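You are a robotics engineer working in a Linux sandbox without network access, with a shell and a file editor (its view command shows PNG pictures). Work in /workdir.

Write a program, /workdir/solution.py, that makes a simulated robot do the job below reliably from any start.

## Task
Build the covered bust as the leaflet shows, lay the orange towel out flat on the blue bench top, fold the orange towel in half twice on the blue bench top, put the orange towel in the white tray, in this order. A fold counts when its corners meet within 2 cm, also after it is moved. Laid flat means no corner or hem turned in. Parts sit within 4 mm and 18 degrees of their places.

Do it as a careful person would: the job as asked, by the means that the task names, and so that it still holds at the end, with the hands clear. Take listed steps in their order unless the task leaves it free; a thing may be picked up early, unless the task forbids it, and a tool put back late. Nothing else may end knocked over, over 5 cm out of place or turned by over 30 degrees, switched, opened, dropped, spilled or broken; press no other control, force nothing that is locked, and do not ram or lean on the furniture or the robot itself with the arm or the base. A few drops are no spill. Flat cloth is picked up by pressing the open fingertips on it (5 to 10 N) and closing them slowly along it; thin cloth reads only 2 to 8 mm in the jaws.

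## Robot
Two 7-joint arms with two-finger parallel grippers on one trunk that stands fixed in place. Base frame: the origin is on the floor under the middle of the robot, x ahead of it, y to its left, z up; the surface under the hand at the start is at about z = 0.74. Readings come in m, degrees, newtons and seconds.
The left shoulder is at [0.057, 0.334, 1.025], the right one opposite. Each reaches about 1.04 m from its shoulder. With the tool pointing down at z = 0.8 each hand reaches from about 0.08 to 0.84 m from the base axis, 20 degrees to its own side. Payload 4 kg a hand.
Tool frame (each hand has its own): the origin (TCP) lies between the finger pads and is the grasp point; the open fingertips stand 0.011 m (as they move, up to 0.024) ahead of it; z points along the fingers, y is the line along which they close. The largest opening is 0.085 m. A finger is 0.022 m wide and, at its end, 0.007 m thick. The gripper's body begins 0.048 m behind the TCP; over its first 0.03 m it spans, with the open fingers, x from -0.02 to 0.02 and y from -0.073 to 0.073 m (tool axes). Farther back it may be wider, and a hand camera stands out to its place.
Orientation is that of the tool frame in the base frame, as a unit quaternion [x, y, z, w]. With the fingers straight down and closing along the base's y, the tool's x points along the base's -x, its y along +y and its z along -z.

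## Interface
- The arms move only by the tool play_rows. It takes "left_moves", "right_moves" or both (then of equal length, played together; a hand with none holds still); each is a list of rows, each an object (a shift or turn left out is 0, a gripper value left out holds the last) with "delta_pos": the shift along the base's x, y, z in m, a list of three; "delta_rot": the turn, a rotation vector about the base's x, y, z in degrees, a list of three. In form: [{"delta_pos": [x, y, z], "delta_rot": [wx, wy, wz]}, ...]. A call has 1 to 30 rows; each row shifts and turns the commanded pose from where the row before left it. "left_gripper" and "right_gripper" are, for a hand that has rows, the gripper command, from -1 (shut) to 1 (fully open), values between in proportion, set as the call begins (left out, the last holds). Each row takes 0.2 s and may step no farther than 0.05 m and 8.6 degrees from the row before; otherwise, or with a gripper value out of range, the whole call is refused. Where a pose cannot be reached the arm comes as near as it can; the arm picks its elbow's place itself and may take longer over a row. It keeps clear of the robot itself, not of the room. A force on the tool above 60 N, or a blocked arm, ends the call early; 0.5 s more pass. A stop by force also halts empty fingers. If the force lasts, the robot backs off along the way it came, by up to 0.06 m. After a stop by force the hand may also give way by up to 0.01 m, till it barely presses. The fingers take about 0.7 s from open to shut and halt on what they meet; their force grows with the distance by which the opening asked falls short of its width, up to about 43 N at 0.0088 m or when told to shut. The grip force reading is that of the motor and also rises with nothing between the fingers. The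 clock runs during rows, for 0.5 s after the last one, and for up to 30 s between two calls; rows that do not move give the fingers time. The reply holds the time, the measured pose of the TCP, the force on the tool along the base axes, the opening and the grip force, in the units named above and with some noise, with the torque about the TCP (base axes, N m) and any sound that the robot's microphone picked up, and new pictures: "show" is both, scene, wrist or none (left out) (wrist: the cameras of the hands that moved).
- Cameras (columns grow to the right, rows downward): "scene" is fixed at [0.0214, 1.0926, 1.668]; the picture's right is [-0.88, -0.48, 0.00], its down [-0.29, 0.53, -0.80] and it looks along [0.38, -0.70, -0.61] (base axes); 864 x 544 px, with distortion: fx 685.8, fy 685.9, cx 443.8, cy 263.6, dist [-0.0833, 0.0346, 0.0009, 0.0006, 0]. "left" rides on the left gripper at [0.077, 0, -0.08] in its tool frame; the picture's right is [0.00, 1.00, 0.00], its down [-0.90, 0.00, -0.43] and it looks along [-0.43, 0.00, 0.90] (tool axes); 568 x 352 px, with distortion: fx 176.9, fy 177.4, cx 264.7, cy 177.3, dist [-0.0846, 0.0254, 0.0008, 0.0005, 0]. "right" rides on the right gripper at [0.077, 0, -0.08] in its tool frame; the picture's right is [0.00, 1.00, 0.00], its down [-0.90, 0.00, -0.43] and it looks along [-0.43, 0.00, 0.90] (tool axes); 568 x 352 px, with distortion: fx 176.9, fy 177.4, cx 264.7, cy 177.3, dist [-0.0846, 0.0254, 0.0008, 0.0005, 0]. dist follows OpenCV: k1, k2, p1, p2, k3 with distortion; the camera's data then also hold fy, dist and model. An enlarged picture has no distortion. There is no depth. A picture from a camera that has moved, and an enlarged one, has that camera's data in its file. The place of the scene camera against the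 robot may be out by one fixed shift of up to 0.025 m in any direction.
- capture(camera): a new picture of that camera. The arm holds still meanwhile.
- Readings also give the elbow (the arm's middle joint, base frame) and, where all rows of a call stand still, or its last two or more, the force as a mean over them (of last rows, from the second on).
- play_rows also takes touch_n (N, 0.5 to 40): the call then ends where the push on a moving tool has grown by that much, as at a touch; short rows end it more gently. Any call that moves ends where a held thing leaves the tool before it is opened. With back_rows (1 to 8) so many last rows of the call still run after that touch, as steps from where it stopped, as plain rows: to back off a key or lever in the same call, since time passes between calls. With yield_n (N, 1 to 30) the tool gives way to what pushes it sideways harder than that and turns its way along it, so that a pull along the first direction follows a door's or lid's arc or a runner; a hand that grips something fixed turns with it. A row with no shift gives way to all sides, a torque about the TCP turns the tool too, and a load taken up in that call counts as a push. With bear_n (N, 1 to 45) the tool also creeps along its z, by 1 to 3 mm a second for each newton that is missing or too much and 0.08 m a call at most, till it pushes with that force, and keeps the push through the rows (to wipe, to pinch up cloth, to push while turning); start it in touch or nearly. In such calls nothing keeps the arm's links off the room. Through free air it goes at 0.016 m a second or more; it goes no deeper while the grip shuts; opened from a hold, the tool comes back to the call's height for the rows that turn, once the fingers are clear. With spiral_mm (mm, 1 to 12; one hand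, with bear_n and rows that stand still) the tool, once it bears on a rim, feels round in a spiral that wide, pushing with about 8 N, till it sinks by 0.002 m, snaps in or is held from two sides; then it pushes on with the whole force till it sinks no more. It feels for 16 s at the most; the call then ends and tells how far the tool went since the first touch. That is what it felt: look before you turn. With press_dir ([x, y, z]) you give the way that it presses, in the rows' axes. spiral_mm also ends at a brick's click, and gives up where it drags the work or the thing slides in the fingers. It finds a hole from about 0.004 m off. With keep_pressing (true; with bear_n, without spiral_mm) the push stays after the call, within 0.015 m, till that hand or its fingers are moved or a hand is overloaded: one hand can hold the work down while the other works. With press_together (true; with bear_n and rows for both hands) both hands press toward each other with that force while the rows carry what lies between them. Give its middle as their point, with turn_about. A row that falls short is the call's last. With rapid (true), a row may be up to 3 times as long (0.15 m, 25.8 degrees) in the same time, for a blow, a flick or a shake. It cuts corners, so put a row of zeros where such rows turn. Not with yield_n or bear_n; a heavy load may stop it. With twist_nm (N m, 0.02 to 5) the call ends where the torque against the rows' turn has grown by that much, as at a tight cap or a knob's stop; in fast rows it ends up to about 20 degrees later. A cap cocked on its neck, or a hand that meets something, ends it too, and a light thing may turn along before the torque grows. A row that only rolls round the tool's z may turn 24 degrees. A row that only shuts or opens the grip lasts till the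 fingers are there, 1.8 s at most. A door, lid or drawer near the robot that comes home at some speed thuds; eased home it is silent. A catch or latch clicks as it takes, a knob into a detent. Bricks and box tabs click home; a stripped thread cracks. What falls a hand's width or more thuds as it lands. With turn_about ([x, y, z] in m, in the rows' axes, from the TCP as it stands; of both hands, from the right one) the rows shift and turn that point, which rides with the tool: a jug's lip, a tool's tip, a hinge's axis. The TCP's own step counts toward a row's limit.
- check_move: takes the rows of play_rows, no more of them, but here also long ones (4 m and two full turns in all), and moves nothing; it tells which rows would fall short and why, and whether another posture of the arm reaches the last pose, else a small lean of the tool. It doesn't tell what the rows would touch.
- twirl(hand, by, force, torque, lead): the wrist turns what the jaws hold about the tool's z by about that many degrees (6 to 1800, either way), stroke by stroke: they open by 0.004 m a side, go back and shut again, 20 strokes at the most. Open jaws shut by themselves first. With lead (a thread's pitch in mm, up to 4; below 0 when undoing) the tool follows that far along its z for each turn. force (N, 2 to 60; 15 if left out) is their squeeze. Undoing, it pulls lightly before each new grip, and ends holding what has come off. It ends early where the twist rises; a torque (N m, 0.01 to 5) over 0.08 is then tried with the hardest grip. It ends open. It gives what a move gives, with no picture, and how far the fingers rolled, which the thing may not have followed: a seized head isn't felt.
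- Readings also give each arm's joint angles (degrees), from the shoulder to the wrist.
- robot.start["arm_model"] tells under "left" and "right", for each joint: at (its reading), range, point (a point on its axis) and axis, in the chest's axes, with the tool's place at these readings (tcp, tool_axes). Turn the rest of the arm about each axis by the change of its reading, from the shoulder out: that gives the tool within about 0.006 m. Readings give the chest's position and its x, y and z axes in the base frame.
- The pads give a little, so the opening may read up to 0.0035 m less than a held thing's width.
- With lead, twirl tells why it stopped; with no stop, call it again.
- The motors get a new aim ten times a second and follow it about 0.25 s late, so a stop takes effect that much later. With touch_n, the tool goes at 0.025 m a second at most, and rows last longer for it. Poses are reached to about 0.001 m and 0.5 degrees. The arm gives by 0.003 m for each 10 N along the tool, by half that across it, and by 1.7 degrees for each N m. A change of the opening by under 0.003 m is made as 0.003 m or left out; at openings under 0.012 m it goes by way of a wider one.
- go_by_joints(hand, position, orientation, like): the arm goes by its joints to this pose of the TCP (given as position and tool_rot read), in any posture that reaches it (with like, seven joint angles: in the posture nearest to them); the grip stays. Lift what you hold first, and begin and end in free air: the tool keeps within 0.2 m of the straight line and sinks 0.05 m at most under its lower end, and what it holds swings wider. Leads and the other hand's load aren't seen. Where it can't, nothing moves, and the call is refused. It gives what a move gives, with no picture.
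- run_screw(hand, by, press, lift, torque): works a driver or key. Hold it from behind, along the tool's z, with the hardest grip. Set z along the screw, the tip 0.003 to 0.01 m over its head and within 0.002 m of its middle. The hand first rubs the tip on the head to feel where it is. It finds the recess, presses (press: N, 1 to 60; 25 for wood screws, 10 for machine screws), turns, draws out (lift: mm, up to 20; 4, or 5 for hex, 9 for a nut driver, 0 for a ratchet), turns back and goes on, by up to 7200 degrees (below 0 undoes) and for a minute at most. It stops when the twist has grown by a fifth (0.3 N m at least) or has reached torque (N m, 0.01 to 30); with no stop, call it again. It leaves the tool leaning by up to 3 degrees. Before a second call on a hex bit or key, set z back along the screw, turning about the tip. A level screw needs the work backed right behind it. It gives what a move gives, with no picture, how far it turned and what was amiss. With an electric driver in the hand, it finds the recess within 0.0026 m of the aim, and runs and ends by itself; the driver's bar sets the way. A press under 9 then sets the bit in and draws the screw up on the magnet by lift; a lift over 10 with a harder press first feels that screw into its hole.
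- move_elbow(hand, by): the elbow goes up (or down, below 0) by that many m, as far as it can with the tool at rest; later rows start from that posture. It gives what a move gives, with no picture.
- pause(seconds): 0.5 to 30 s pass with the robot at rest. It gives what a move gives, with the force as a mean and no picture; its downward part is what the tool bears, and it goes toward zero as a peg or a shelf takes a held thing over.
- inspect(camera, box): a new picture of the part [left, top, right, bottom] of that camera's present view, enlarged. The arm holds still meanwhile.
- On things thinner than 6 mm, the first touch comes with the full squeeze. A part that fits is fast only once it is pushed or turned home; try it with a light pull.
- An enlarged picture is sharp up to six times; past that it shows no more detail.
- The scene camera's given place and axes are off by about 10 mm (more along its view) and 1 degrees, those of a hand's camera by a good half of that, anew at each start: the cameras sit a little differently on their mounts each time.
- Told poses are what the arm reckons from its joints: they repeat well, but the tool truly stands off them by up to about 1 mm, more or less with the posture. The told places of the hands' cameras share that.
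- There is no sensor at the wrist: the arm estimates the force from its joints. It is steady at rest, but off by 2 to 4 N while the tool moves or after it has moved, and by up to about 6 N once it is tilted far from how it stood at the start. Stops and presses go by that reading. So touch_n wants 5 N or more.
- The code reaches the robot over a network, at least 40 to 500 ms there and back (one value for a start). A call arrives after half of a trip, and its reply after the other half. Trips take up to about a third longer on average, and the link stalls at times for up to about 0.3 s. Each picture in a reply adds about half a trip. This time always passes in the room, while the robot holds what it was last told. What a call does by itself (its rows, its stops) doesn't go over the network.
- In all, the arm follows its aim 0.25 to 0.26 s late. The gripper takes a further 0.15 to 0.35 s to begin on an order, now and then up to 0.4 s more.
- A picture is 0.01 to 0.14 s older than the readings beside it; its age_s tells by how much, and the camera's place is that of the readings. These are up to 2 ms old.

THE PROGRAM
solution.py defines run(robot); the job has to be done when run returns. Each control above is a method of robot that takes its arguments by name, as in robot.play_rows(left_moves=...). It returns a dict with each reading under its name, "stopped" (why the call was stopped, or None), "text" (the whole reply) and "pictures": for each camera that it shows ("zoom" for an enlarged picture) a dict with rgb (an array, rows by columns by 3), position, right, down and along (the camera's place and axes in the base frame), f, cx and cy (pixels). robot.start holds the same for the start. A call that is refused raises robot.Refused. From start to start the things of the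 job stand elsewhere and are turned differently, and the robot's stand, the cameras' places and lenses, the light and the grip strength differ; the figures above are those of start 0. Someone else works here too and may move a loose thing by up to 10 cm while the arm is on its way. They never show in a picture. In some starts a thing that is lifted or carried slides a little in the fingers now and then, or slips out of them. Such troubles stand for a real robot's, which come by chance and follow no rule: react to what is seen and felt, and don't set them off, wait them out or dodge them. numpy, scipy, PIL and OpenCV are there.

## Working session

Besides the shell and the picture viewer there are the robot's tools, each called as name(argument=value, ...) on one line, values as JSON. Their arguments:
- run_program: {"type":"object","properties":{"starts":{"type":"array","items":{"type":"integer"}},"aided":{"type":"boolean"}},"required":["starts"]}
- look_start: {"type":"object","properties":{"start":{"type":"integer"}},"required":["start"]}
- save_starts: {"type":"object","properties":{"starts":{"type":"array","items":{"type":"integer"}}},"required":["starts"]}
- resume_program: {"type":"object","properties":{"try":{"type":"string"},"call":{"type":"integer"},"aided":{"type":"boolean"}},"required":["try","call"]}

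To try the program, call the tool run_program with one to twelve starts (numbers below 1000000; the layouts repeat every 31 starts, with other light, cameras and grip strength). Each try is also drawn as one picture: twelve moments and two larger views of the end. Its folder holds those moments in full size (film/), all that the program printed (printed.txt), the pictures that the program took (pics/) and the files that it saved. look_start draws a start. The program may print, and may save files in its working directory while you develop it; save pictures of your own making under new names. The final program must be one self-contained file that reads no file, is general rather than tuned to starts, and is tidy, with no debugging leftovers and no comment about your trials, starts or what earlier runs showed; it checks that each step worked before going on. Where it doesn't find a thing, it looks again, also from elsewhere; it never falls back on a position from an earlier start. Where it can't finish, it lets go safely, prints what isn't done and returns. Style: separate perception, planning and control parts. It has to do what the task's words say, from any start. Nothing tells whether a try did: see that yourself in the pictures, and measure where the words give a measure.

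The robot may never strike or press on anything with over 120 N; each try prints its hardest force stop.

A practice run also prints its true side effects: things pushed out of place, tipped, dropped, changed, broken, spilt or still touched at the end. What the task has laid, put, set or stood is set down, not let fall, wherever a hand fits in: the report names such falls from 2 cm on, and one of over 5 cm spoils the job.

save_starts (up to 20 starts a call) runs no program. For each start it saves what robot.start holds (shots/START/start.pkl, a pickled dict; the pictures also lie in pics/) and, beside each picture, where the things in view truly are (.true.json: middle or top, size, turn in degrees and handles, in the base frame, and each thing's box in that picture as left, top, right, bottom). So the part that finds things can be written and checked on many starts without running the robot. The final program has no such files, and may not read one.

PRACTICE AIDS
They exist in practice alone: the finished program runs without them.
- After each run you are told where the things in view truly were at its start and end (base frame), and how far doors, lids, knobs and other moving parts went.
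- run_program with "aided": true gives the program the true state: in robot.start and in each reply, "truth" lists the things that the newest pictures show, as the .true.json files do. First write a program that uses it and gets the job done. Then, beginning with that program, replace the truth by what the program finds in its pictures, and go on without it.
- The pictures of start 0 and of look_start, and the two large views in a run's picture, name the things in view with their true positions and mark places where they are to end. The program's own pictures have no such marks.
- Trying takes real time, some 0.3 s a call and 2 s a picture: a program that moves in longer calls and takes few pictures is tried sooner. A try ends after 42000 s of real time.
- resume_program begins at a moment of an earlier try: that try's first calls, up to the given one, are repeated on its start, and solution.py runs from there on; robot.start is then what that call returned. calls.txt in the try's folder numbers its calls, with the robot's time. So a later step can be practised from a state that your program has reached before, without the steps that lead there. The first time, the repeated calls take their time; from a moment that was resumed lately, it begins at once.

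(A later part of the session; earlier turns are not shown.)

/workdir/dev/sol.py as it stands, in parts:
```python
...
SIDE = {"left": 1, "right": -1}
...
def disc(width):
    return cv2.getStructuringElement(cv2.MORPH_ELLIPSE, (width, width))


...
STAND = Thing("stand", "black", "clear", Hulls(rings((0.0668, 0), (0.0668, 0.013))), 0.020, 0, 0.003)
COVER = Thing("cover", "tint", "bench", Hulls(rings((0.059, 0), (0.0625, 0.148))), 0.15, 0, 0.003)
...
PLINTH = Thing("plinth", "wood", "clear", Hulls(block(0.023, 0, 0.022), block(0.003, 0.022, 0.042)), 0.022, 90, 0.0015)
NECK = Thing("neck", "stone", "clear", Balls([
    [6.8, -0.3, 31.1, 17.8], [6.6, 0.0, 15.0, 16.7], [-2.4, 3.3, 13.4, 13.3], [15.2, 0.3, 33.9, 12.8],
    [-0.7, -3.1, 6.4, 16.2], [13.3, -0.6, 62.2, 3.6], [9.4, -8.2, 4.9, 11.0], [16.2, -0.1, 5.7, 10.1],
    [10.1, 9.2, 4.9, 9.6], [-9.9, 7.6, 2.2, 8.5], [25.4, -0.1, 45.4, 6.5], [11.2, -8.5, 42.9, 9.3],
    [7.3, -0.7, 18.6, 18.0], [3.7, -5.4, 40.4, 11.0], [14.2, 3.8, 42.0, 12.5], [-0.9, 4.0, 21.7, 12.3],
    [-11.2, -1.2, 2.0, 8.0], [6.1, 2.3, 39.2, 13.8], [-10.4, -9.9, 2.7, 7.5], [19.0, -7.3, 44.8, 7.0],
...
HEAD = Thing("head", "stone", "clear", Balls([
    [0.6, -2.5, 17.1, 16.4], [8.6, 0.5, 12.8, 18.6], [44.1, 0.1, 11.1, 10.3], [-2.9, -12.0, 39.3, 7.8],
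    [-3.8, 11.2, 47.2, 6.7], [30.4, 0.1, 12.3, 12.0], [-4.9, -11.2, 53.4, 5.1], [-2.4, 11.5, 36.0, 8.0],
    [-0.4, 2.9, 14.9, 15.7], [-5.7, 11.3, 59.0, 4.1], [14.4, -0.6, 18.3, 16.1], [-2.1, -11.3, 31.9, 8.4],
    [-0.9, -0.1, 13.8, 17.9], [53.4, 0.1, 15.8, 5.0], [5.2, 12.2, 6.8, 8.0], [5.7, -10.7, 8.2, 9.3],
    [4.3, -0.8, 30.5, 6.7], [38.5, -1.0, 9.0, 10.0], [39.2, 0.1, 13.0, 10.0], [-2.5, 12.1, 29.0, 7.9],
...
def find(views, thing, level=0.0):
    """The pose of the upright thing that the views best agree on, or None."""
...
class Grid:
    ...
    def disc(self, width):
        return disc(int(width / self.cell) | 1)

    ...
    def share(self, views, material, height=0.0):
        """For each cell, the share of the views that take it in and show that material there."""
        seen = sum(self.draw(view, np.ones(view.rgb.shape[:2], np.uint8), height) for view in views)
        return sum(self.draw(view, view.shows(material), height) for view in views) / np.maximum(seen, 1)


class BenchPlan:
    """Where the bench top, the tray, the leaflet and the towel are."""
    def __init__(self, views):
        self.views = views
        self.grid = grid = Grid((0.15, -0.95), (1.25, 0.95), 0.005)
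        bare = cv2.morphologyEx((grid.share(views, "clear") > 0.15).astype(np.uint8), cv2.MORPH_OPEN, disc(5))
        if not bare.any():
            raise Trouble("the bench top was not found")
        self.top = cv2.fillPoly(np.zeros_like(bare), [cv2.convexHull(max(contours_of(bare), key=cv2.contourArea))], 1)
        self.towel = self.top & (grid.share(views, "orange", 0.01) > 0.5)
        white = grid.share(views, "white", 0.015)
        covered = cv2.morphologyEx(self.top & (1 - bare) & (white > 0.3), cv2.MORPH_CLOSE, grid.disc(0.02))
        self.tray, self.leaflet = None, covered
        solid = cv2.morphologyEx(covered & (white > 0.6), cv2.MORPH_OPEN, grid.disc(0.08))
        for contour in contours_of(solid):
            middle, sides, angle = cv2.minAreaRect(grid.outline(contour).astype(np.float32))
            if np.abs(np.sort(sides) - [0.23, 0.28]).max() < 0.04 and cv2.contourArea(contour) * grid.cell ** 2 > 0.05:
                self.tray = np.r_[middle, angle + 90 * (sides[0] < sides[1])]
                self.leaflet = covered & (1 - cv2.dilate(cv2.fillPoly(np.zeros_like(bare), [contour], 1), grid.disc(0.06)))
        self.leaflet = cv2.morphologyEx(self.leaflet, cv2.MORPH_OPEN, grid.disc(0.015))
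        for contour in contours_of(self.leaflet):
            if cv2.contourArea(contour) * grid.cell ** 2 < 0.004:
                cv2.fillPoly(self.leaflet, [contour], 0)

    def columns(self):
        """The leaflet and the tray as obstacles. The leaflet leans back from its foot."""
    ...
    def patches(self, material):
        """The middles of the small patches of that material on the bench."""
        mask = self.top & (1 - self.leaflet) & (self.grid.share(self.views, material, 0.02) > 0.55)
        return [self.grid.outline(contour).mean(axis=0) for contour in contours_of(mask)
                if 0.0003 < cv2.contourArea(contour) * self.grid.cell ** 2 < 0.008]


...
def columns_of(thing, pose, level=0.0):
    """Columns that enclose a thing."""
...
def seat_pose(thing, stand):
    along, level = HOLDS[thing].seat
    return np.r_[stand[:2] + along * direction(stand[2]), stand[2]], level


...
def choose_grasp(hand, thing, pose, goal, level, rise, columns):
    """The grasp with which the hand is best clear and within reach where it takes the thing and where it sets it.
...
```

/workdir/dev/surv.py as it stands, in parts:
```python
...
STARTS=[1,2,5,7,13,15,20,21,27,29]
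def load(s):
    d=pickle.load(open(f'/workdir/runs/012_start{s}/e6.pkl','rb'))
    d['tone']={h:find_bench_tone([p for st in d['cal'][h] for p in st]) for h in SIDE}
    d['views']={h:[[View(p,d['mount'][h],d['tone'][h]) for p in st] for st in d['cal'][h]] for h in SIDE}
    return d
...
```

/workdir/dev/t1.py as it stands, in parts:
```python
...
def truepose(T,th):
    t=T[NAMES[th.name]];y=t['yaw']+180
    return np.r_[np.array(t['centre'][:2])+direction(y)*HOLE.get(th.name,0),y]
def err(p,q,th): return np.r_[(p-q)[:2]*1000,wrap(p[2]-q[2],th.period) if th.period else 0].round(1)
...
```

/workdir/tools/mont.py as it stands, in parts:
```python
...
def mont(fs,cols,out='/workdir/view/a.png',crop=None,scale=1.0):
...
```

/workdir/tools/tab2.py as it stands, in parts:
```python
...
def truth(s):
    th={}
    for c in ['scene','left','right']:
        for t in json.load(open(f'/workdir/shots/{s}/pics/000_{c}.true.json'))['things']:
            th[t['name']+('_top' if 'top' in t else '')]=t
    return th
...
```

```bash
cd /workdir; cat src/60_bust.py dev/dbg.py dev/b1.py dev/surv.py dev/t7.py dev/lib0.py
```

```text
# ======================================================================================
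# Job: the survey and the bust
# ======================================================================================

# yaw, lean forward, lean outward, and the spots that the left and the right camera look at
SURVEY = [(30, 0, 0, (0.58, 0.12), (0.58, -0.33)), (95, 12, 0, (0.60, 0.30), (0.60, -0.22)),
          (170, 20, 0, (0.60, 0.45), (0.60, -0.08)), (240, 10, 0, (0.58, 0.30), (0.58, -0.22)),
          (180, 15, 0, (0.58, 0.10), (0.58, -0.38)), (100, 12, 10, (0.62, 0.48), (0.58, -0.12))]
PARKED = {hand: (np.array([0.36, side * 0.42, 1.05]), np.array([side * 90.0, 0, 0])) for hand, side in SIDE.items()}


def survey(arms):
    """Look the bench over with both hands, calibrate their cameras on the way, and return their views."""
    stations = {hand: [] for hand in SIDE}
    for yaw, forward, outward, *spots in SURVEY:
        arms.follow({hand: [viewpoint(at_height(spot, 0), [side * yaw, forward, side * outward], 0.38, 12)]
                     for (hand, side), spot in zip(SIDE.items(), spots)}, rest=1)
        for hand in SIDE:
            stations[hand].append([view.picture for view in arms.look_around(hand)])
    views = []
    for hand in SIDE:
        pictures = sum(stations[hand], [])
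        mount = fit_mount(stations[hand])
        arms.mount[hand] = np.zeros(6) if mount is None else mount
        arms.bench_tone[hand] = find_bench_tone(pictures)
        views += [View(picture, arms.mount[hand], arms.bench_tone[hand]) for picture in pictures]
    return views


class Bust:
    """Builds the bust on its stand with one hand and covers it."""

    hand = "left"

    def __init__(self, arms, views):
        self.arms = arms
        self.poses = {thing: find(views, thing) for thing in (STAND, PLINTH, NECK, HEAD, COVER)}
        self.built = []

    def obstacles(self, *but):
        columns = [np.zeros((0, 4))]
        for thing, pose in self.poses.items():
            if thing in self.built:
                columns.append(columns_of(thing, *seat_pose(thing, self.poses[STAND])))
            elif thing not in but and pose is not None:
                columns.append(columns_of(thing, pose))
        return np.vstack(columns)

    def travel(self, goal, held=None, load=np.zeros((0, 4)), **options):
        balls = np.vstack([hand_balls(self.arms.width(self.hand)), load])
        path = route(self.hand, self.arms.waypoint(self.hand), goal, balls, self.obstacles(held))
        return self.arms.follow({self.hand: path}, rest=1, **options)

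    def view_of(self, spot, radius, height=0.3, aside=(0, 0)):
        target = at_height(spot, 0.02)
        self.travel(best_viewpoint(self.hand, target, np.r_[aside, height], self.arms.yaw[self.hand], self.obstacles()))
        return self.arms.look(self.hand, target, radius)

    def locate(self, thing):
        """Look at the thing from above; where it is not at its last place, look round for it."""
        for radius in (0.1 if thing in (STAND, COVER) else 0.06, 0.18, 0.1):
            view = self.view_of(self.poses[thing], radius, 0.36 if thing is COVER else 0.3)
            pose = find([view], thing)
            if pose is None:
                continue
            moved = np.linalg.norm(pose[:2] - self.poses[thing][:2])
            if thing is STAND:
                nose = nose_heading(view, pose)
                pose[2] = self.poses[STAND][2] if nose is None else nose
                debug(f'nose {nose}')
            self.poses[thing] = pose
            self.last = view
            debug('located', thing, pose)
            if moved < 0.03:
                return pose
        raise Trouble(f"the {thing.name} was not found")

    def pick(self, thing, grasp):
        arms, hand, hold = self.arms, self.hand, HOLDS[thing]
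        position, attitude = hand_on(hand, thing, grasp, self.poses[thing])
        above = 0.04 if thing is COVER else thing.height + 0.045 - hold.point[2]
        self.travel((position + above * UP, attitude), opening=hold.opening)
        for rise in (above, 0):
            pose = refit(arms.look(hand, position, 0.06), KNOB if thing is COVER else thing, self.poses[thing])
            debug('refit', thing, pose)
            if pose is None and rise:
                arms.go(hand, position + above * UP)
                return False
            if rise:
                if thing is COVER:
                    self.poses[thing] = pose
                    position, attitude = hand_on(hand, thing, grasp, pose)
                if not arms.follow({hand: [(position + 0.6 * above * UP, attitude), (position, attitude)]}, step=0.01, touch_n=10):
                    debug('descent stopped')
                    arms.go(hand, position + above * UP)
                    return False
        arms.grip([hand], hold.width + 0.003, rest=2)
        arms.grip([hand], 0, rest=3)
        debug('gripped', thing, refit(arms.look(hand, position, 0.05), KNOB if thing is COVER else thing, self.poses[thing]))
        return abs(arms.width(hand) - hold.width) < 0.005

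    def add(self, thing):
        arms, hand, hold = self.arms, self.hand, HOLDS[thing]
        rise = 0.16 if thing is COVER else PEG_LENGTH + 0.014
        for _ in range(4):
            goal, level = seat_pose(thing, self.locate(STAND))
            if thing is not COVER:
                peg = find_peg(self.last, goal, level + {PLINTH: 0.014, NECK: 0.02, HEAD: 0.016}[thing])
                debug(f'peg {None if peg is None else 1000 * (peg - goal[:2])}')
                if peg is not None:
                    goal[:2] = peg
            pose = self.locate(thing)
            grasp, goal, gap = choose_grasp(hand, thing, pose, goal, level, rise, self.obstacles(thing))
            debug(f'grasp {grasp} gap {gap:.3f}')
            if not self.pick(thing, grasp):
                arms.grip([hand], hold.opening, rest=3)
                continue
            load = np.c_[arms.rotation(hand).inv().apply(placed(thing.solid.balls[:, :3], pose) - arms.position(hand)),
                         thing.solid.balls[:, 3] + 0.002]
            position, attitude = hand_on(hand, thing, grasp, goal, level)
            ok = self.travel((position + rise * UP, attitude), thing, load, step=0.025, turn=6)
            v = arms.look(hand, at_height(self.poses[STAND], 0.02), 0.09)
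            debug(f'carried {ok}', thing, goal, level + rise)
            if arms.width(hand) < hold.width - 0.006:
                debug('LOST')
                arms.go(hand, at_height(arms.position(hand), max(0.2, arms.position(hand)[2] - BENCH_Z)), opening=hold.opening)
                continue
            debug('refit', STAND, refit(v, STAND, self.poses[STAND]))
            arms.go(hand, position + 0.001 * UP, attitude, step=0.004, touch_n=8)
            debug(f'down {1000 * (arms.position(hand) - position)}')
            if arms.position(hand)[2] > position[2] + 0.007:
                arms.grip([hand], 0, rest=3, bear_n=15, spiral_mm=5, press_dir=[0, 0, -1])
                debug('spiral')
            else:
                arms.grip([hand], 0, rest=5, bear_n=12, press_dir=[0, 0, -1])
            debug(f'pressed {1000 * (arms.position(hand) - position)}')
            arms.grip([hand], hold.opening, rest=4)
            arms.look(hand, position, 0.06)
            debug('released', thing, goal, level)
            arms.shift(hand, 0.06 * UP, step=0.02)
            self.built.append(thing)
            return

    def build(self):
        for thing in (PLINTH, NECK, HEAD, COVER):
            self.add(thing)



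import pickle,time
TRUTH={};G={};LOG=open('log.txt','w',buffering=1)
def log(*a): print(*a,file=LOG)
np.set_printoptions(precision=1,suppress=True,linewidth=200)
class Spy:
    """dev wrapper: keeps truth, prints stops"""
    def __init__(s,r):
        s._r=r;s.Refused=r.Refused;s.start=dict(r.start);s.note(r.start);s.n=0;s.last=r.start
        if 'left_position' not in s.start or set(s.start.get('pictures') or {})<{'left','right','scene'}:
            pics={h:s.note(r.capture(camera=h))['pictures'][h] for h in('left','right','scene')}
            s.start=dict(r.pause(seconds=0.5));s.start['pictures']=pics
        G['spy']=s
    def note(s,r):
        for t in r.get('truth') or []: TRUTH[t['name']+('_top' if 'top' in t else '')]=t
        if 'left_position' in r: s.last=r
        if r.get('stopped'): log('  STOP',r['time_s'],r['stopped'].split('; the comm')[0])
        return r
    def __getattr__(s,n):
        f=getattr(s._r,n)
        def call(**k):
            s.n+=1;return s.note(f(**k))
        return call
def st(A,h):
    r=A.reading;return f"t={r['time_s']} p={r[h+'_position']} F={r[h+'_force']} w={r[h+'_width']} ff={r[h+'_finger_force']}"
def tw():
    t=TRUTH['orange towel'];return f"{t['own_corners']} open {t['lies_open']} top {t['top_z']}"
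NAMES={'stand':'bust stand','cover':'clear dust cover','plinth':'walnut plinth','neck':'grey bust neck','head':'grey bust head'}
def debug(msg,thing=None,pose=None,level=0.0):
    r=G['spy'].last;o=f"#{G['spy'].n} t{r['time_s']:.0f} {msg}"
    if thing is not None:
        o+=' '+thing.name
        t=TRUTH.get(NAMES[thing.name])
        if pose is None: o+=' None'
        elif t:
            y=t['yaw']+180;q=np.array(t['centre'][:2])+direction(y)*{'head':-0.0192,'neck':-0.0062}.get(thing.name,0)
            o+=f" true-est {(q-pose[:2])*1000} z {(t['foot_top_z'][0]-0.74-level)*1000:.0f} yaw {wrap(y-pose[2],thing.period or 360) if thing is not COVER else 0:.1f} tilt {t['tilt']}"
        else: o+=f" {pose*[1000,1000,1]}"
    log(o+f" | w {r['left_width']*1000:.1f} F {r['left_force']} j7 {r['left_joint angles'][6]:.0f}")
def run(robot):
    A=Arms(Spy(robot));t0=time.time()
    try:
        views=survey(A);A.follow({'right':[PARKED['right']]})
        B=Bust(A,views)
        for thing in (PLINTH, NECK, HEAD): B.add(thing)
        c=at_height(B.poses[STAND],0.07)
        A.go('left',at_height(c,0.25)-[0.2,0,0],[180,0,0]);A.go('left',c+[-0.2,0,0.06],[180,70,0],rest=1);A.look('left',c,0.06);A.go('left',at_height(c,0.25)-[0.2,0,0],[180,0,0])
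        B.add(COVER)
    except Exception as e:
        import traceback;log(traceback.format_exc());print(repr(e))
    log(time.time()-t0)
import sys,pickle;sys.path[:0]=['/workdir/dev','/workdir/tools']
from sol import *
from mont import mont
STARTS=[1,2,5,7,13,15,20,21,27,29]
def load(s):
    d=pickle.load(open(f'/workdir/runs/012_start{s}/e6.pkl','rb'))
    d['tone']={h:find_bench_tone([p for st in d['cal'][h] for p in st]) for h in SIDE}
    d['views']={h:[[View(p,d['mount'][h],d['tone'][h]) for p in st] for st in d['cal'][h]] for h in SIDE}
    return d
COL=dict(bench=(0,0,120),tint=(0,200,200),black=(60,60,60),white=(255,255,255),stone=(0,220,0),wood=(140,60,0),orange=(255,140,0),brass=(255,255,0))
def classes(v):
    im=np.zeros_like(v.rgb);im[:]=(160,0,160)
    for k,c in COL.items(): im[v.shows(k,3 if k=='brass' else 5)>0]=c
    return im
if __name__=='__main__':
    d=load(int(sys.argv[1]));print(d['tone'])
    mont([classes(v) for st in d['views'][sys.argv[2]] for v in st],4,scale=0.5)
from t1 import *
ims=[]
for s in STARTS:
    d=load(s);V=[v for h in SIDE for st in d['views'][h] for v in st];T=d['truth'];t0=time.time()
    P=BenchPlan(V);t1=time.time()
    o=' '.join(f"{th.name[0]}{err(find(V[:24],th),truepose(T,th),th)}" for th in(STAND,COVER,PLINTH,NECK,HEAD))
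    print(s,None if P.tray is None else ((P.tray[:2]-T['white tray']['centre'][:2])*1000).round(),P.tray[2].round(),len(P.patches('stone')),len(P.patches('wood')),len(P.columns()),round(t1-t0,1),round(time.time()-t1,1),o)
    ims.append(np.dstack([P.towel*255,P.leaflet*255,P.top*150])[::-1,::-1].astype(np.uint8))
mont(ims,5,scale=0.7)
import numpy as np, cv2, pickle, time
from scipy.spatial.transform import Rotation as Rot
DOWN=Rot.from_quat([0,1,0,0])
CAM_OFF=np.array([0.077,0,-0.08])
def att(a):
    yaw,tx,ty=a
    return Rot.from_rotvec([ty,-tx,0],degrees=True)*Rot.from_euler('z',yaw,degrees=True)*DOWN
def unatt(R,h):
    z=R.apply([0,0,1]);s=np.hypot(*z[:2]);t=np.degrees(np.arctan2(s,-z[2]))*z[:2]/max(s,1e-9)
    y=(Rot.from_rotvec([t[1],-t[0],0],degrees=True).inv()*R*DOWN.inv()).as_rotvec(degrees=True)[2]
    y=(y+45)%360-45 if h=='left' else (y+315)%360-315
    return np.array([y,*t])
def project(p,X):
    X=np.atleast_2d(X)-p['position']
    z=X@p['along'];x=X@p['right']/z;y=X@p['down']/z
    if 'dist' in p:
        k1,k2,p1,p2,k3=p['dist'];r2=x*x+y*y;s=1+k1*r2+k2*r2*r2
        x,y=x*s+2*p1*x*y+p2*(r2+2*x*x),y*s+p1*(r2+2*y*y)+2*p2*x*y
    return np.stack([p['f']*x+p['cx'],p.get('fy',p['f'])*y+p['cy']],-1)
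def G(w): return float(np.clip(w/0.085*2-1,-1,1))
class Bot:
    def __init__(s,robot):
        s.r=robot;s.truth={};s.intr={}
        r=robot.start
        if 'left_position' not in r: r=robot.pause(seconds=0.5)
        s.note(robot.start);s.note(r)
    def note(s,r):
        if 'left_position' in r: s.last=r
        for t in r.get('truth',[]) or []:
            s.truth[t['name']+('_top' if 'top' in t else '')]=t
        for k,p in (r.get('pictures') or {}).items():
            if k!='zoom': s.intr[k]=p
        return r
    def pose(s,h): return np.array(s.last[h+'_position']),Rot.from_quat(s.last[h+'_tool_rot'])
    def path(s,step=0.04,ang=8,grip=None,settle=0,quiet=False,**kw):
        """left=/right=: list of (pos,att) waypoints"""
        ways={h:kw.pop(h) for h in('left','right') if h in kw}
        cur={h:(s.pose(h)[0],unatt(s.pose(h)[1],h)) for h in ways};rows={h:[] for h in ways}
        for i in range(len(next(iter(ways.values())))):
            nx={}
            for h in ways:
                p,a=ways[h][i]
                nx[h]=(cur[h][0] if p is None else np.array(p,float),cur[h][1] if a is None else np.array(list(np.atleast_1d(a))+[0,0],float)[:3])
            n=int(max(1,*[max(np.ceil(np.linalg.norm(nx[h][0]-cur[h][0])/step),np.ceil(np.linalg.norm(nx[h][1]-cur[h][1])/ang)) for h in ways]))
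            for h in ways:
                (p0,a0),(p1,a1)=cur[h],nx[h]
                for j in range(n):
                    rows[h].append({'delta_pos':((p1-p0)/n).tolist(),'delta_rot':(att(a0+(a1-a0)*(j+1)/n)*att(a0+(a1-a0)*j/n).inv()).as_rotvec(degrees=True).tolist()})
            cur=nx
        for h in ways: rows[h]+=[{'delta_pos':[0,0,0]}]*settle
        N=len(rows[h]);show=kw.pop('show',None)
        for i in range(0,N,30):
            a={h+'_moves':rows[h][i:i+30] for h in ways}
            if grip is not None: a.update({h+'_gripper':G(grip) for h in ways})
            if show and i+30>=N: a['show']=show
            r=s.note(s.r.play_rows(**a,**kw))
            if r['stopped']:
                if 'touch_n' not in kw: print('stopped',r['stopped'])
                return r
        for h in ways:
            if not quiet and np.linalg.norm(s.pose(h)[0]-cur[h][0])>0.007: print('SHORT',h,cur[h][0].round(3),r[h+'_position'],r[h+'_joint angles'],r['text'].split('time_s')[0][:200])
        return r
    def move(s,h,p=None,a=None,**kw): return s.path(**{h:[(p,a)]},**kw)
    def move2(s,pl,al,pr,ar,**kw): return s.path(left=[(pl,al)],right=[(pr,ar)],**kw)
    def grip(s,hs,w,n=2,**kw):
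        hs=[hs] if isinstance(hs,str) else hs
        return s.path(**{h:[(None,None)] for h in hs},grip=w,settle=n-1,quiet=True,**kw)
    def cap(s,c): return s.note(s.r.capture(camera=c))['pictures'][c]
    def cam(s,h):
        if h not in s.intr: s.cap(h)
        if h=='scene': return s.intr[h]
        p,R=s.pose(h);M=R.as_matrix()
        return dict(position=p+M@CAM_OFF,right=M[:,1],down=M@[-0.903,0,-0.43],along=M@[-0.43,0,0.903],**{k:s.intr[h][k] for k in('f','fy','cx','cy','dist')})
    def zoom(s,h,X,half):
        c=s.cam(h)
        W,H=(568,352) if h!='scene' else (864,544)
        u=project(c,X)[0];d=np.dot(np.array(X)-c['position'],c['along'])
        r=max(half*c['f']/d,H/12)
        box=[max(0,int(u[0]-r)),max(0,int(u[1]-r)),min(W,int(u[0]+r)),min(H,int(u[1]+r))]
        r=s.note(s.r.inspect(camera=h,box=box))
        return r['pictures']['zoom']
    def corners(s): return np.array(s.truth['orange towel']['own_corners'])
    def pinch(s,h,xy,yaw,w=0.04,N=7,tilt=(0,0),steps=3):
        s.path(**{h:[([*xy,0.83],[yaw,*tilt]),([*xy,0.777],None)]},grip=w)
        s.move(h,[*xy,0.755],step=0.004,touch_n=5)
        for k in range(1,steps+1):
            r=s.grip(h,w*(1-k/steps),n=2,bear_n=N)
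        print('pinch',h,st(r,h))
def st(r,h): return f"t={r['time_s']} p={r[h+'_position']} F={r[h+'_force']} w={r[h+'_width']} ff={r[h+'_finger_force']}"
def tw(b):
    t=b.truth['orange towel'];return f"{t['own_corners']} open {t['lies_open']} top {t['top_z']}"
RES=0.001
def topview(p,c,half,z=0.741,res=RES):
    n=int(round(2*half/res));u=(np.arange(n)-(n-1)/2)*res
    X=np.stack([np.broadcast_to((c[0]-u)[:,None],(n,n)),np.broadcast_to((c[1]-u)[None,:],(n,n)),np.full((n,n),z)],-1)
    uv=project(p,X.reshape(-1,3)).reshape(n,n,2).astype(np.float32)
    return cv2.remap(np.ascontiguousarray(p['rgb']),uv[...,0],uv[...,1],cv2.INTER_LINEAR),X[...,:2]
def towelmask(im):
    f=cv2.GaussianBlur(im.astype(np.float32),(0,0),1);R,Gr,B=f[...,0],f[...,1],f[...,2]
    o=((R-B)/(R+B+10)>0.42)&(R>1.45*Gr)
    o=cv2.morphologyEx(o.astype(np.uint8),cv2.MORPH_OPEN,np.ones((3,3),np.uint8))
    o=cv2.morphologyEx(o,cv2.MORPH_CLOSE,cv2.getStructuringElement(cv2.MORPH_ELLIPSE,(13,13)))
    cs,_=cv2.findContours(o,cv2.RETR_EXTERNAL,cv2.CHAIN_APPROX_NONE)
    return max(cs,key=cv2.contourArea)[:,0]
_n=[0]
def look(b,h,c,tag='',pos=None,yaw=None):
    s=1 if h=='left' else -1
    b.move(h,pos if pos is not None else [c[0]-0.04,c[1]+s*0.0,1.08],yaw if yaw is not None else 0,grip=0.085)
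    p=b.zoom(h,[*c,0.74],0.27)
    im,X=topview(p,c,0.28);ct=towelmask(im);P=X[ct[:,1],ct[:,0]]
    for i,k in enumerate(b.corners()):
        u=(int((c[1]-k[1])/RES+280),int((c[0]-k[0])/RES+280));cv2.circle(im,u,4,(0,255,0),1);cv2.putText(im,str(i),(u[0]+5,u[1]),0,0.5,(0,255,0),1)
    cv2.putText(im,tag,(5,20),0,0.6,(255,255,0),1)
    _n[0]+=1;cv2.imwrite(f'top{_n[0]:02d}.png',im[...,::-1]);print(tag,tw(b))
    return P
```

```bash
cd /workdir; cat dev/t1.py tools/mont.py tools/tab2.py; cat src/*.py > dev/sol.py; cd dev; cat > t7.py <<'EOF'
from t1 import *
ims=[]
for s in STARTS:
    d=load(s);V=[v for h in SIDE for st in d['views'][h] for v in st];T=d['truth'];t0=time.time()
    P=BenchPlan(V);g=P.grid
    w=g.share(V,'white',0.015);c=g.share(V,'clear');o=g.share(V,'stone',0.015)
    ims.append((np.dstack([w,o,c])*255)[::-1,::-1].astype(np.uint8))
    print(s,P.tray,T['white tray'])
mont(ims,3,scale=1.2)
EOF
python3 t7.py
```

```text
from surv import *
import time
NAMES={'stand':'bust stand','cover':'clear dust cover','plinth':'walnut plinth','neck':'grey bust neck','head':'grey bust head'}
HOLE={'head':-0.0192,'neck':-0.0062}
def truepose(T,th):
    t=T[NAMES[th.name]];y=t['yaw']+180
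    return np.r_[np.array(t['centre'][:2])+direction(y)*HOLE.get(th.name,0),y]
def err(p,q,th): return np.r_[(p-q)[:2]*1000,wrap(p[2]-q[2],th.period) if th.period else 0].round(1)
if __name__=='__main__':
  for s in STARTS:
    d=load(s);V=[v for st in d['views']['left'] for v in st];t0=time.time();o=''
    for th in(STAND,COVER,PLINTH,NECK,HEAD):
        q=truepose(d['truth'],th);S=[x for v in V for x in sightings(v,th)]
        bad=sum(np.linalg.norm(p[:2]-q[:2])>0.012 for p,w in S)
        p=find(V,th);o+=f" {th.name} {len(S)}/{bad} {None if p is None else err(p,q,th)}"
    print(s,o,round((time.time()-t0)/2,1))
import sys,glob
from PIL import Image, ImageDraw
def mont(fs,cols,out='/workdir/view/a.png',crop=None,scale=1.0):
    ims=[Image.open(f).convert('RGB') if isinstance(f,str) else Image.fromarray(f) for f in fs]
    if crop: ims=[i.crop(crop) for i in ims]
    if scale!=1: ims=[i.resize((int(i.width*scale),int(i.height*scale)),Image.LANCZOS) for i in ims]
    w=max(i.width for i in ims);h=max(i.height for i in ims)
    im=Image.new('RGB',(w*cols,h*((len(ims)+cols-1)//cols)))
    for k,i in enumerate(ims):
        if isinstance(fs[k],str): ImageDraw.Draw(i).text((3,3),fs[k].split('/')[-1][:-4],fill=(0,255,0))
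        im.paste(i,(w*(k%cols),h*(k//cols)))
    im.save(out)
if __name__=='__main__':
    mont(sys.argv[3:],int(sys.argv[1]),scale=float(sys.argv[2]))
import json,pickle,glob,numpy as np
def truth(s):
    th={}
    for c in ['scene','left','right']:
        for t in json.load(open(f'/workdir/shots/{s}/pics/000_{c}.true.json'))['things']:
            th[t['name']+('_top' if 'top' in t else '')]=t
    return th
if __name__=='__main__':
  for s in range(31):
    th=truth(s)
    b=np.array(th['bust stand']['centre'])-[-0.055,0.29,0.017]
    o=f'{s:2d} b{b[0]:.2f},{b[1]:+.2f},{b[2]:.2f} '
    for k,n in [('bust stand','st'),('white tray','tr'),('clear dust cover','cv'),('walnut plinth','pl'),('grey bust neck','nk'),('grey bust head','hd'),('orange towel','tw'),('leaflet','lf')]:
        if k in th:
            t=th[k];c=np.array(t['centre'])-b
            o+=f"{n} {c[0]:+.2f},{c[1]:+.2f}"+(f",{t['yaw']:+4.0f}" if n in('st','tr','lf','pl','nk','hd') else '')+'|'
        else: o+=n+' -|'
    print(o)
1 None {'name': 'white tray', 'centre': [0.56, -0.52, 0.755], 'size': [0.23, 0.28, 0.03], 'yaw': -90.0, 'tilt': 0, 'foot_top_z': [0.74, 0.77]}
2 None {'name': 'white tray', 'centre': [0.61, -0.52, 0.755], 'size': [0.23, 0.28, 0.03], 'yaw': -90.0, 'tilt': 0, 'foot_top_z': [0.74, 0.77]}
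5 [  0.62        -0.41749996 180.        ] {'name': 'white tray', 'centre': [0.61, -0.42, 0.755], 'size': [0.23, 0.28, 0.03], 'yaw': -90.0, 'tilt': 0, 'foot_top_z': [0.74, 0.77]}
7 [  0.51749992  -0.32000002 180.        ] {'name': 'white tray', 'centre': [0.51, -0.32, 0.755], 'size': [0.23, 0.28, 0.03], 'yaw': -90.0, 'tilt': 0, 'foot_top_z': [0.74, 0.77]}
13 [  0.56999993  -0.32000002 180.        ] {'name': 'white tray', 'centre': [0.56, -0.32, 0.755], 'size': [0.23, 0.28, 0.03], 'yaw': -90.0, 'tilt': 0, 'foot_top_z': [0.74, 0.77]}
15 [  0.6225  -0.47   180.    ] {'name': 'white tray', 'centre': [0.61, -0.47, 0.755], 'size': [0.23, 0.28, 0.03], 'yaw': -90.0, 'tilt': 0, 'foot_top_z': [0.74, 0.77]}
20 [ 0.51749992 -0.41999996  0.        ] {'name': 'white tray', 'centre': [0.51, -0.42, 0.755], 'size': [0.23, 0.28, 0.03], 'yaw': -90.0, 'tilt': 0, 'foot_top_z': [0.74, 0.77]}
21 [  0.56999999  -0.36750001 180.        ] {'name': 'white tray', 'centre': [0.56, -0.37, 0.755], 'size': [0.23, 0.28, 0.03], 'yaw': -90.0, 'tilt': 0, 'foot_top_z': [0.74, 0.77]}
27 [  0.51749998  -0.4675     180.        ] {'name': 'white tray', 'centre': [0.51, -0.47, 0.755], 'size': [0.23, 0.28, 0.03], 'yaw': -90.0, 'tilt': 0, 'foot_top_z': [0.74, 0.77]}
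29 None {'name': 'white tray', 'centre': [0.66, -0.47, 0.755], 'size': [0.23, 0.28, 0.03], 'yaw': -90.0, 'tilt': 0, 'foot_top_z': [0.74, 0.77]}
```

View /workdir/view/a.png

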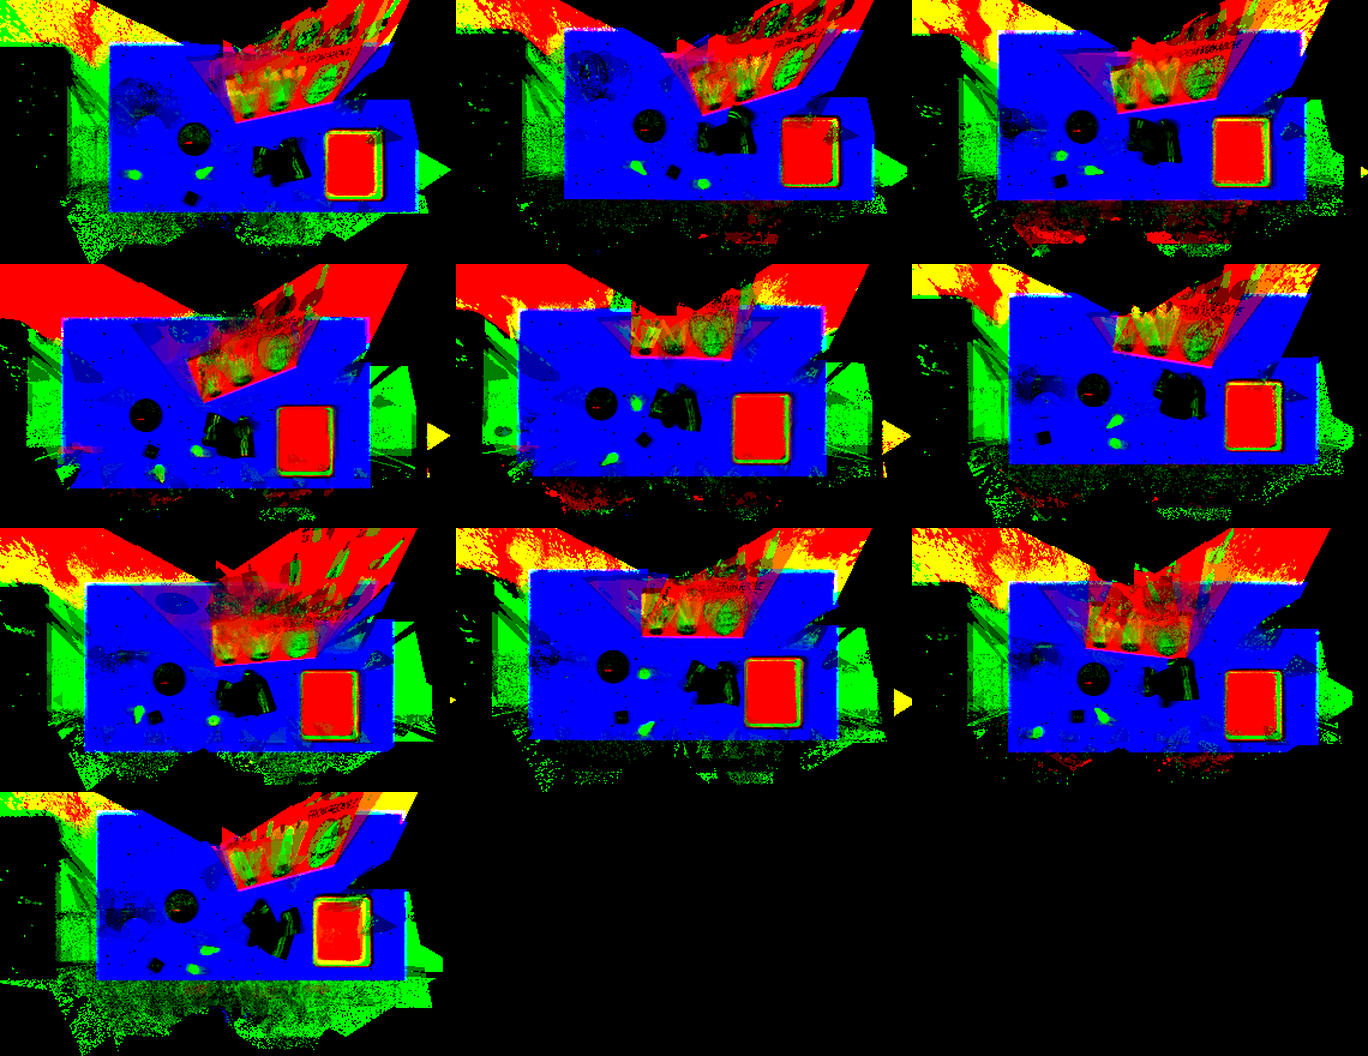

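```bash
cd /workdir; python3 - <<'EOF'
import re
p='src/25_bench.py';s=open(p).read()
s=s.replace('''        white = grid.share(views, "white", 0.015)
''','''        white = grid.share(views, "white", 0.015)
        pale = white + grid.share(views, "stone", 0.015)
''')
s=s.replace('''solid = cv2.morphologyEx(covered & (white > 0.6), cv2.MORPH_OPEN, grid.disc(0.08))''','''solid = cv2.morphologyEx(self.top & (1 - bare) & (pale > 0.6), cv2.MORPH_CLOSE, grid.disc(0.01))
        solid = cv2.morphologyEx(solid, cv2.MORPH_OPEN, grid.disc(0.08))''')
open(p,'w').write(s)
EOF
cat src/*.py > dev/sol.py; cd dev; cat > t7.py <<'EOF'
from t1 import *
ims=[]
for s in STARTS:
    d=load(s);V=[v for h in SIDE for st in d['views'][h] for v in st];T=d['truth'];t0=time.time()
    P=BenchPlan(V);t1=time.time()
    o=' '.join(f"{th.name[0]}{err(find(V[:24],th),truepose(T,th),th)}" for th in(STAND,COVER,PLINTH,NECK,HEAD))
    print(s,None if P.tray is None else (((P.tray[:2]-T['white tray']['centre'][:2])*1000).round(),P.tray[2].round()),len(P.patches('stone')),len(P.patches('wood')),len(P.columns()),round(t1-t0,1),round(time.time()-t1,1),o)
    ims.append(np.dstack([P.towel*255,P.leaflet*255,P.top*150])[::-1,::-1].astype(np.uint8))
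mont(ims,5,scale=0.7)
EOF
python3 t7.py
```

```text
1 (array([-0., -7.]), np.float64(0.0)) 12 1 159 0.5 3.7 s[-0.6 -2.8  0. ] c[-2.8 -1.7  0. ] p[-1.9 -4.7 -0.4] n[-1.1 -1.2  0. ] h[-1.3 -0.9 -0.6]
2 (array([ 5., -7.]), np.float64(180.0)) 7 1 141 0.5 2.2 s[ 3.7 -0.9  0. ] c[1.5 0.6 0. ] p[ 2.6 -0.4  0.3] n[ 2.5 -1.4  0.9] h[ 3.2  0.4 -1.3]
5 (array([ 3., -8.]), np.float64(180.0)) 13 1 144 0.5 3.5 s[-0.9 -1.9  0. ] c[-2.4 -5.1  0. ] p[-1.4 -2.6  0.2] n[-1.7 -1.4 -0.2] h[-1.6 -1.4 -0.3]
7 (array([-3., -5.]), np.float64(180.0)) 11 1 127 0.4 2.9 s[-0.8 -2.   0. ] c[ 0.6 -6.4  0. ] p[ 0.6 -1.3 -0.6] n[-0.4 -0.6  3.9] h[-1.  -1.5 -1.1]
13 (array([ 0., -7.]), np.float64(180.0)) 13 1 122 0.5 3.3 s[-3.5 -0.   0. ] c[-2.9 -3.2  0. ] p[-3.8  0.9  0.2] n[-4.3  1.1  1.5] h[-2.3  0.2  0.4]
15 (array([ 5., -5.]), np.float64(180.0)) 12 1 133 0.4 3.7 s[ 1.  -1.3  0. ] c[-0.2 -1.5  0. ] p[ 0.5 -1.  -0.1] n[ 0.7 -1.5  0. ] h[ 0.5 -2.2 -1.3]
20 (array([-3., -8.]), np.float64(180.0)) 8 2 151 0.4 3.6 s[-0.1  0.7  0. ] c[-0.8  0.2  0. ] p[0.5 1.8 1. ] n[0.2 1.2 1.2] h[0.5 2.  0.9]
21 (array([ 0., -5.]), np.float64(180.0)) 13 1 127 0.4 3.4 s[0.7 1.3 0. ] c[-0.4 -1.9  0. ] p[1.3 1.1 0.4] n[1.5 0.4 0.8] h[0.6 0.5 0.1]
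27 (array([-3., -5.]), np.float64(180.0)) 13 1 123 0.5 3.8 s[-0.5  0.2  0. ] c[-0.5 -0.2  0. ] p[ 0.5 -0.4 -0.2] n[-0.7  0.2  0.9] h[-0.5  0.8 -0.7]
29 (array([ 8., -8.]), np.float64(180.0)) 10 1 158 0.4 4.1 s[ 0.5 -0.2  0. ] c[-0.8  0.1  0. ] p[ 0.6  0.3 -0.9] n[-0.5  0.3  2.1] h[ 0.4  1.3 -1.8]
```

```bash
cd /workdir/dev; cat > t8.py <<'EOF'
from t1 import *
from tab2 import truth
for s in range(31):
    T=truth(s)
    try: P={th:truepose(T,th) for th in(STAND,COVER,PLINTH,NECK,HEAD)}
    except KeyError as e: print(s,'missing',e);continue
    P[STAND][2]=90;o=''
    left=[PLINTH,NECK,HEAD,COVER]
    for th in list(left):
        left.remove(th)
        cols=np.vstack([np.zeros((0,4))]+[columns_of(t,P[t]) for t in left]+[columns_of(STAND,P[STAND])[:1]])
        goal,level=seat_pose(th,P[STAND])
        g,goal,gap=choose_grasp('left',th,P[th],goal,level,0.16 if th is COVER else 0.032,cols)
        o+=f" {th.name} {None if g is None else g.round()} {gap*1000:.0f}"
    print(s,o)
EOF
python3 t8.py; ls ../runs/014_start1/pics | tail -5; ls ../runs/014_start3/pics | tail -5
```

```text
0  plinth [0. 0. 0.] 13 neck [0. 0. 0.] 43 head [0. 0. 0.] 87 cover [0. 0. 0.] 155
1  plinth [0. 0. 0.] 13 neck [0. 0. 0.] 43 head [180.   0.   0.] 34 cover [ 0. 12.  0.] 155
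2  plinth [0. 0. 0.] 13 neck [0. 0. 0.] 43 head [0. 0. 0.] 62 cover [135.   8.  -8.] 155
3  plinth [180.  24.  -0.] 8 neck [180.   0.   0.] 21 head [180.   0.   0.] 42 cover [0. 0. 0.] 155
4  plinth [0. 0. 0.] 13 neck [0. 0. 0.] 34 head [180.   0.   0.] 29 cover [ 0. 12.  0.] 155
5  plinth [90.  0.  0.] 13 neck [ 0. 24.  0.] 20 head [0. 0. 0.] 68 cover [ 30. -10.  -6.] 155
6  plinth [0. 0. 0.] 13 neck [  0. -24.   0.] 25 head [0. 0. 0.] 12 cover [45.  8.  8.] 155
7  plinth [0. 0. 0.] 13 neck [0. 0. 0.] 43 head [0. 0. 0.] 87 cover [0. 0. 0.] 155
8  plinth [270.   0.   0.] 13 neck [0. 0. 0.] 17 head [180.   0.   0.] 42 cover [  0. -12.   0.] 155
9  plinth [90.  0.  0.] 13 neck [  0. -12.   0.] 22 head [0. 0. 0.] 79 cover [30. 10.  6.] 155
10  plinth [0. 0. 0.] 13 neck [0. 0. 0.] 43 head [180.   0.   0.] 41 cover [0. 0. 0.] 155
11  plinth [90.  0.  0.] 13 neck [ 0. 24.  0.] 20 head [0. 0. 0.] 85 cover [0. 0. 0.] 155
12  plinth [0. 0. 0.] 13 neck [0. 0. 0.] 43 head [0. 0. 0.] 38 cover [15.  0.  0.] 155
13  plinth [90.  0.  0.] 13 neck [180.   0.   0.] 36 head [0. 0. 0.] 87 cover [0. 0. 0.] 155
14  plinth [90.  0.  0.] 13 neck [0. 0. 0.] 43 head [0. 0. 0.] 54 cover [  0. -12.   0.] 153
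15  plinth [90.  0. 24.] 7 neck [0. 0. 0.] 30 head [0. 0. 0.] 41 cover [135.   8.  -8.] 155
16  plinth [0. 0. 0.] 13 neck [0. 0. 0.] 43 head [0. 0. 0.] 87 cover [0. 0. 0.] 155
17  plinth [0. 0. 0.] 13 neck [180.  12.  -0.] 39 head [180.   0.   0.] 40 cover [0. 0. 0.] 155
18  plinth [90.  0.  0.] 13 neck [0. 0. 0.] 43 head [0. 0. 0.] 87 cover [ 0. 12.  0.] 155
19  plinth [0. 0. 0.] 13 neck [0. 0. 0.] 43 head [180.   0.   0.] 28 cover [  0. -12.   0.] 155
20  plinth [0. 0. 0.] 13 neck [0. 0. 0.] 43 head [  0. -24.   0.] 29 cover [0. 0. 0.] 155
21  plinth [90.  0.  0.] 13 neck [0. 0. 0.] 43 head [180.   0.   0.] 63 cover [0. 0. 0.] 155
22  plinth [0. 0. 0.] 13 neck [180.   0.   0.] 43 head [0. 0. 0.] 87 cover [ 75.  -3. -12.] 155
23  plinth [0. 0. 0.] 13 neck [180.   0.   0.] 5 head [0. 0. 0.] 87 cover [  0. -12.   0.] 155
24  plinth [180.   0.   0.] 13 neck [0. 0. 0.] 43 head [0. 0. 0.] 87 cover [75.  3. 12.] 155
25  plinth [90.  0.  0.] 13 neck [0. 0. 0.] 43 head [0. 0. 0.] 87 cover [0. 0. 0.] 155
26  plinth [90.  0.  0.] 13 neck [0. 0. 0.] 43 head [0. 0. 0.] 87 cover [300.   6. -10.] 155
27  plinth [0. 0. 0.] 13 neck [180.   0.   0.] 43 head [0. 0. 0.] 69 cover [0. 0. 0.] 155
28  plinth [0. 0. 0.] 13 neck [0. 0. 0.] 43 head [0. 0. 0.] 40 cover [45.  0.  0.] 155
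29  plinth [  0. -12.   0.] 13 neck [  0. -12.   0.] 9 head [180. -24.   0.] 37 cover [60. 12. 21.] 156
30  plinth [90.  0.  0.] 13 neck [0. 0. 0.] 24 head [0. 0. 0.] 87 cover [0. 0. 0.] 155
126_zoom.png
128_zoom.json
128_zoom.png
130_zoom.json
130_zoom.png
110_zoom.png
112_zoom.json
112_zoom.png
115_zoom.json
115_zoom.png
```

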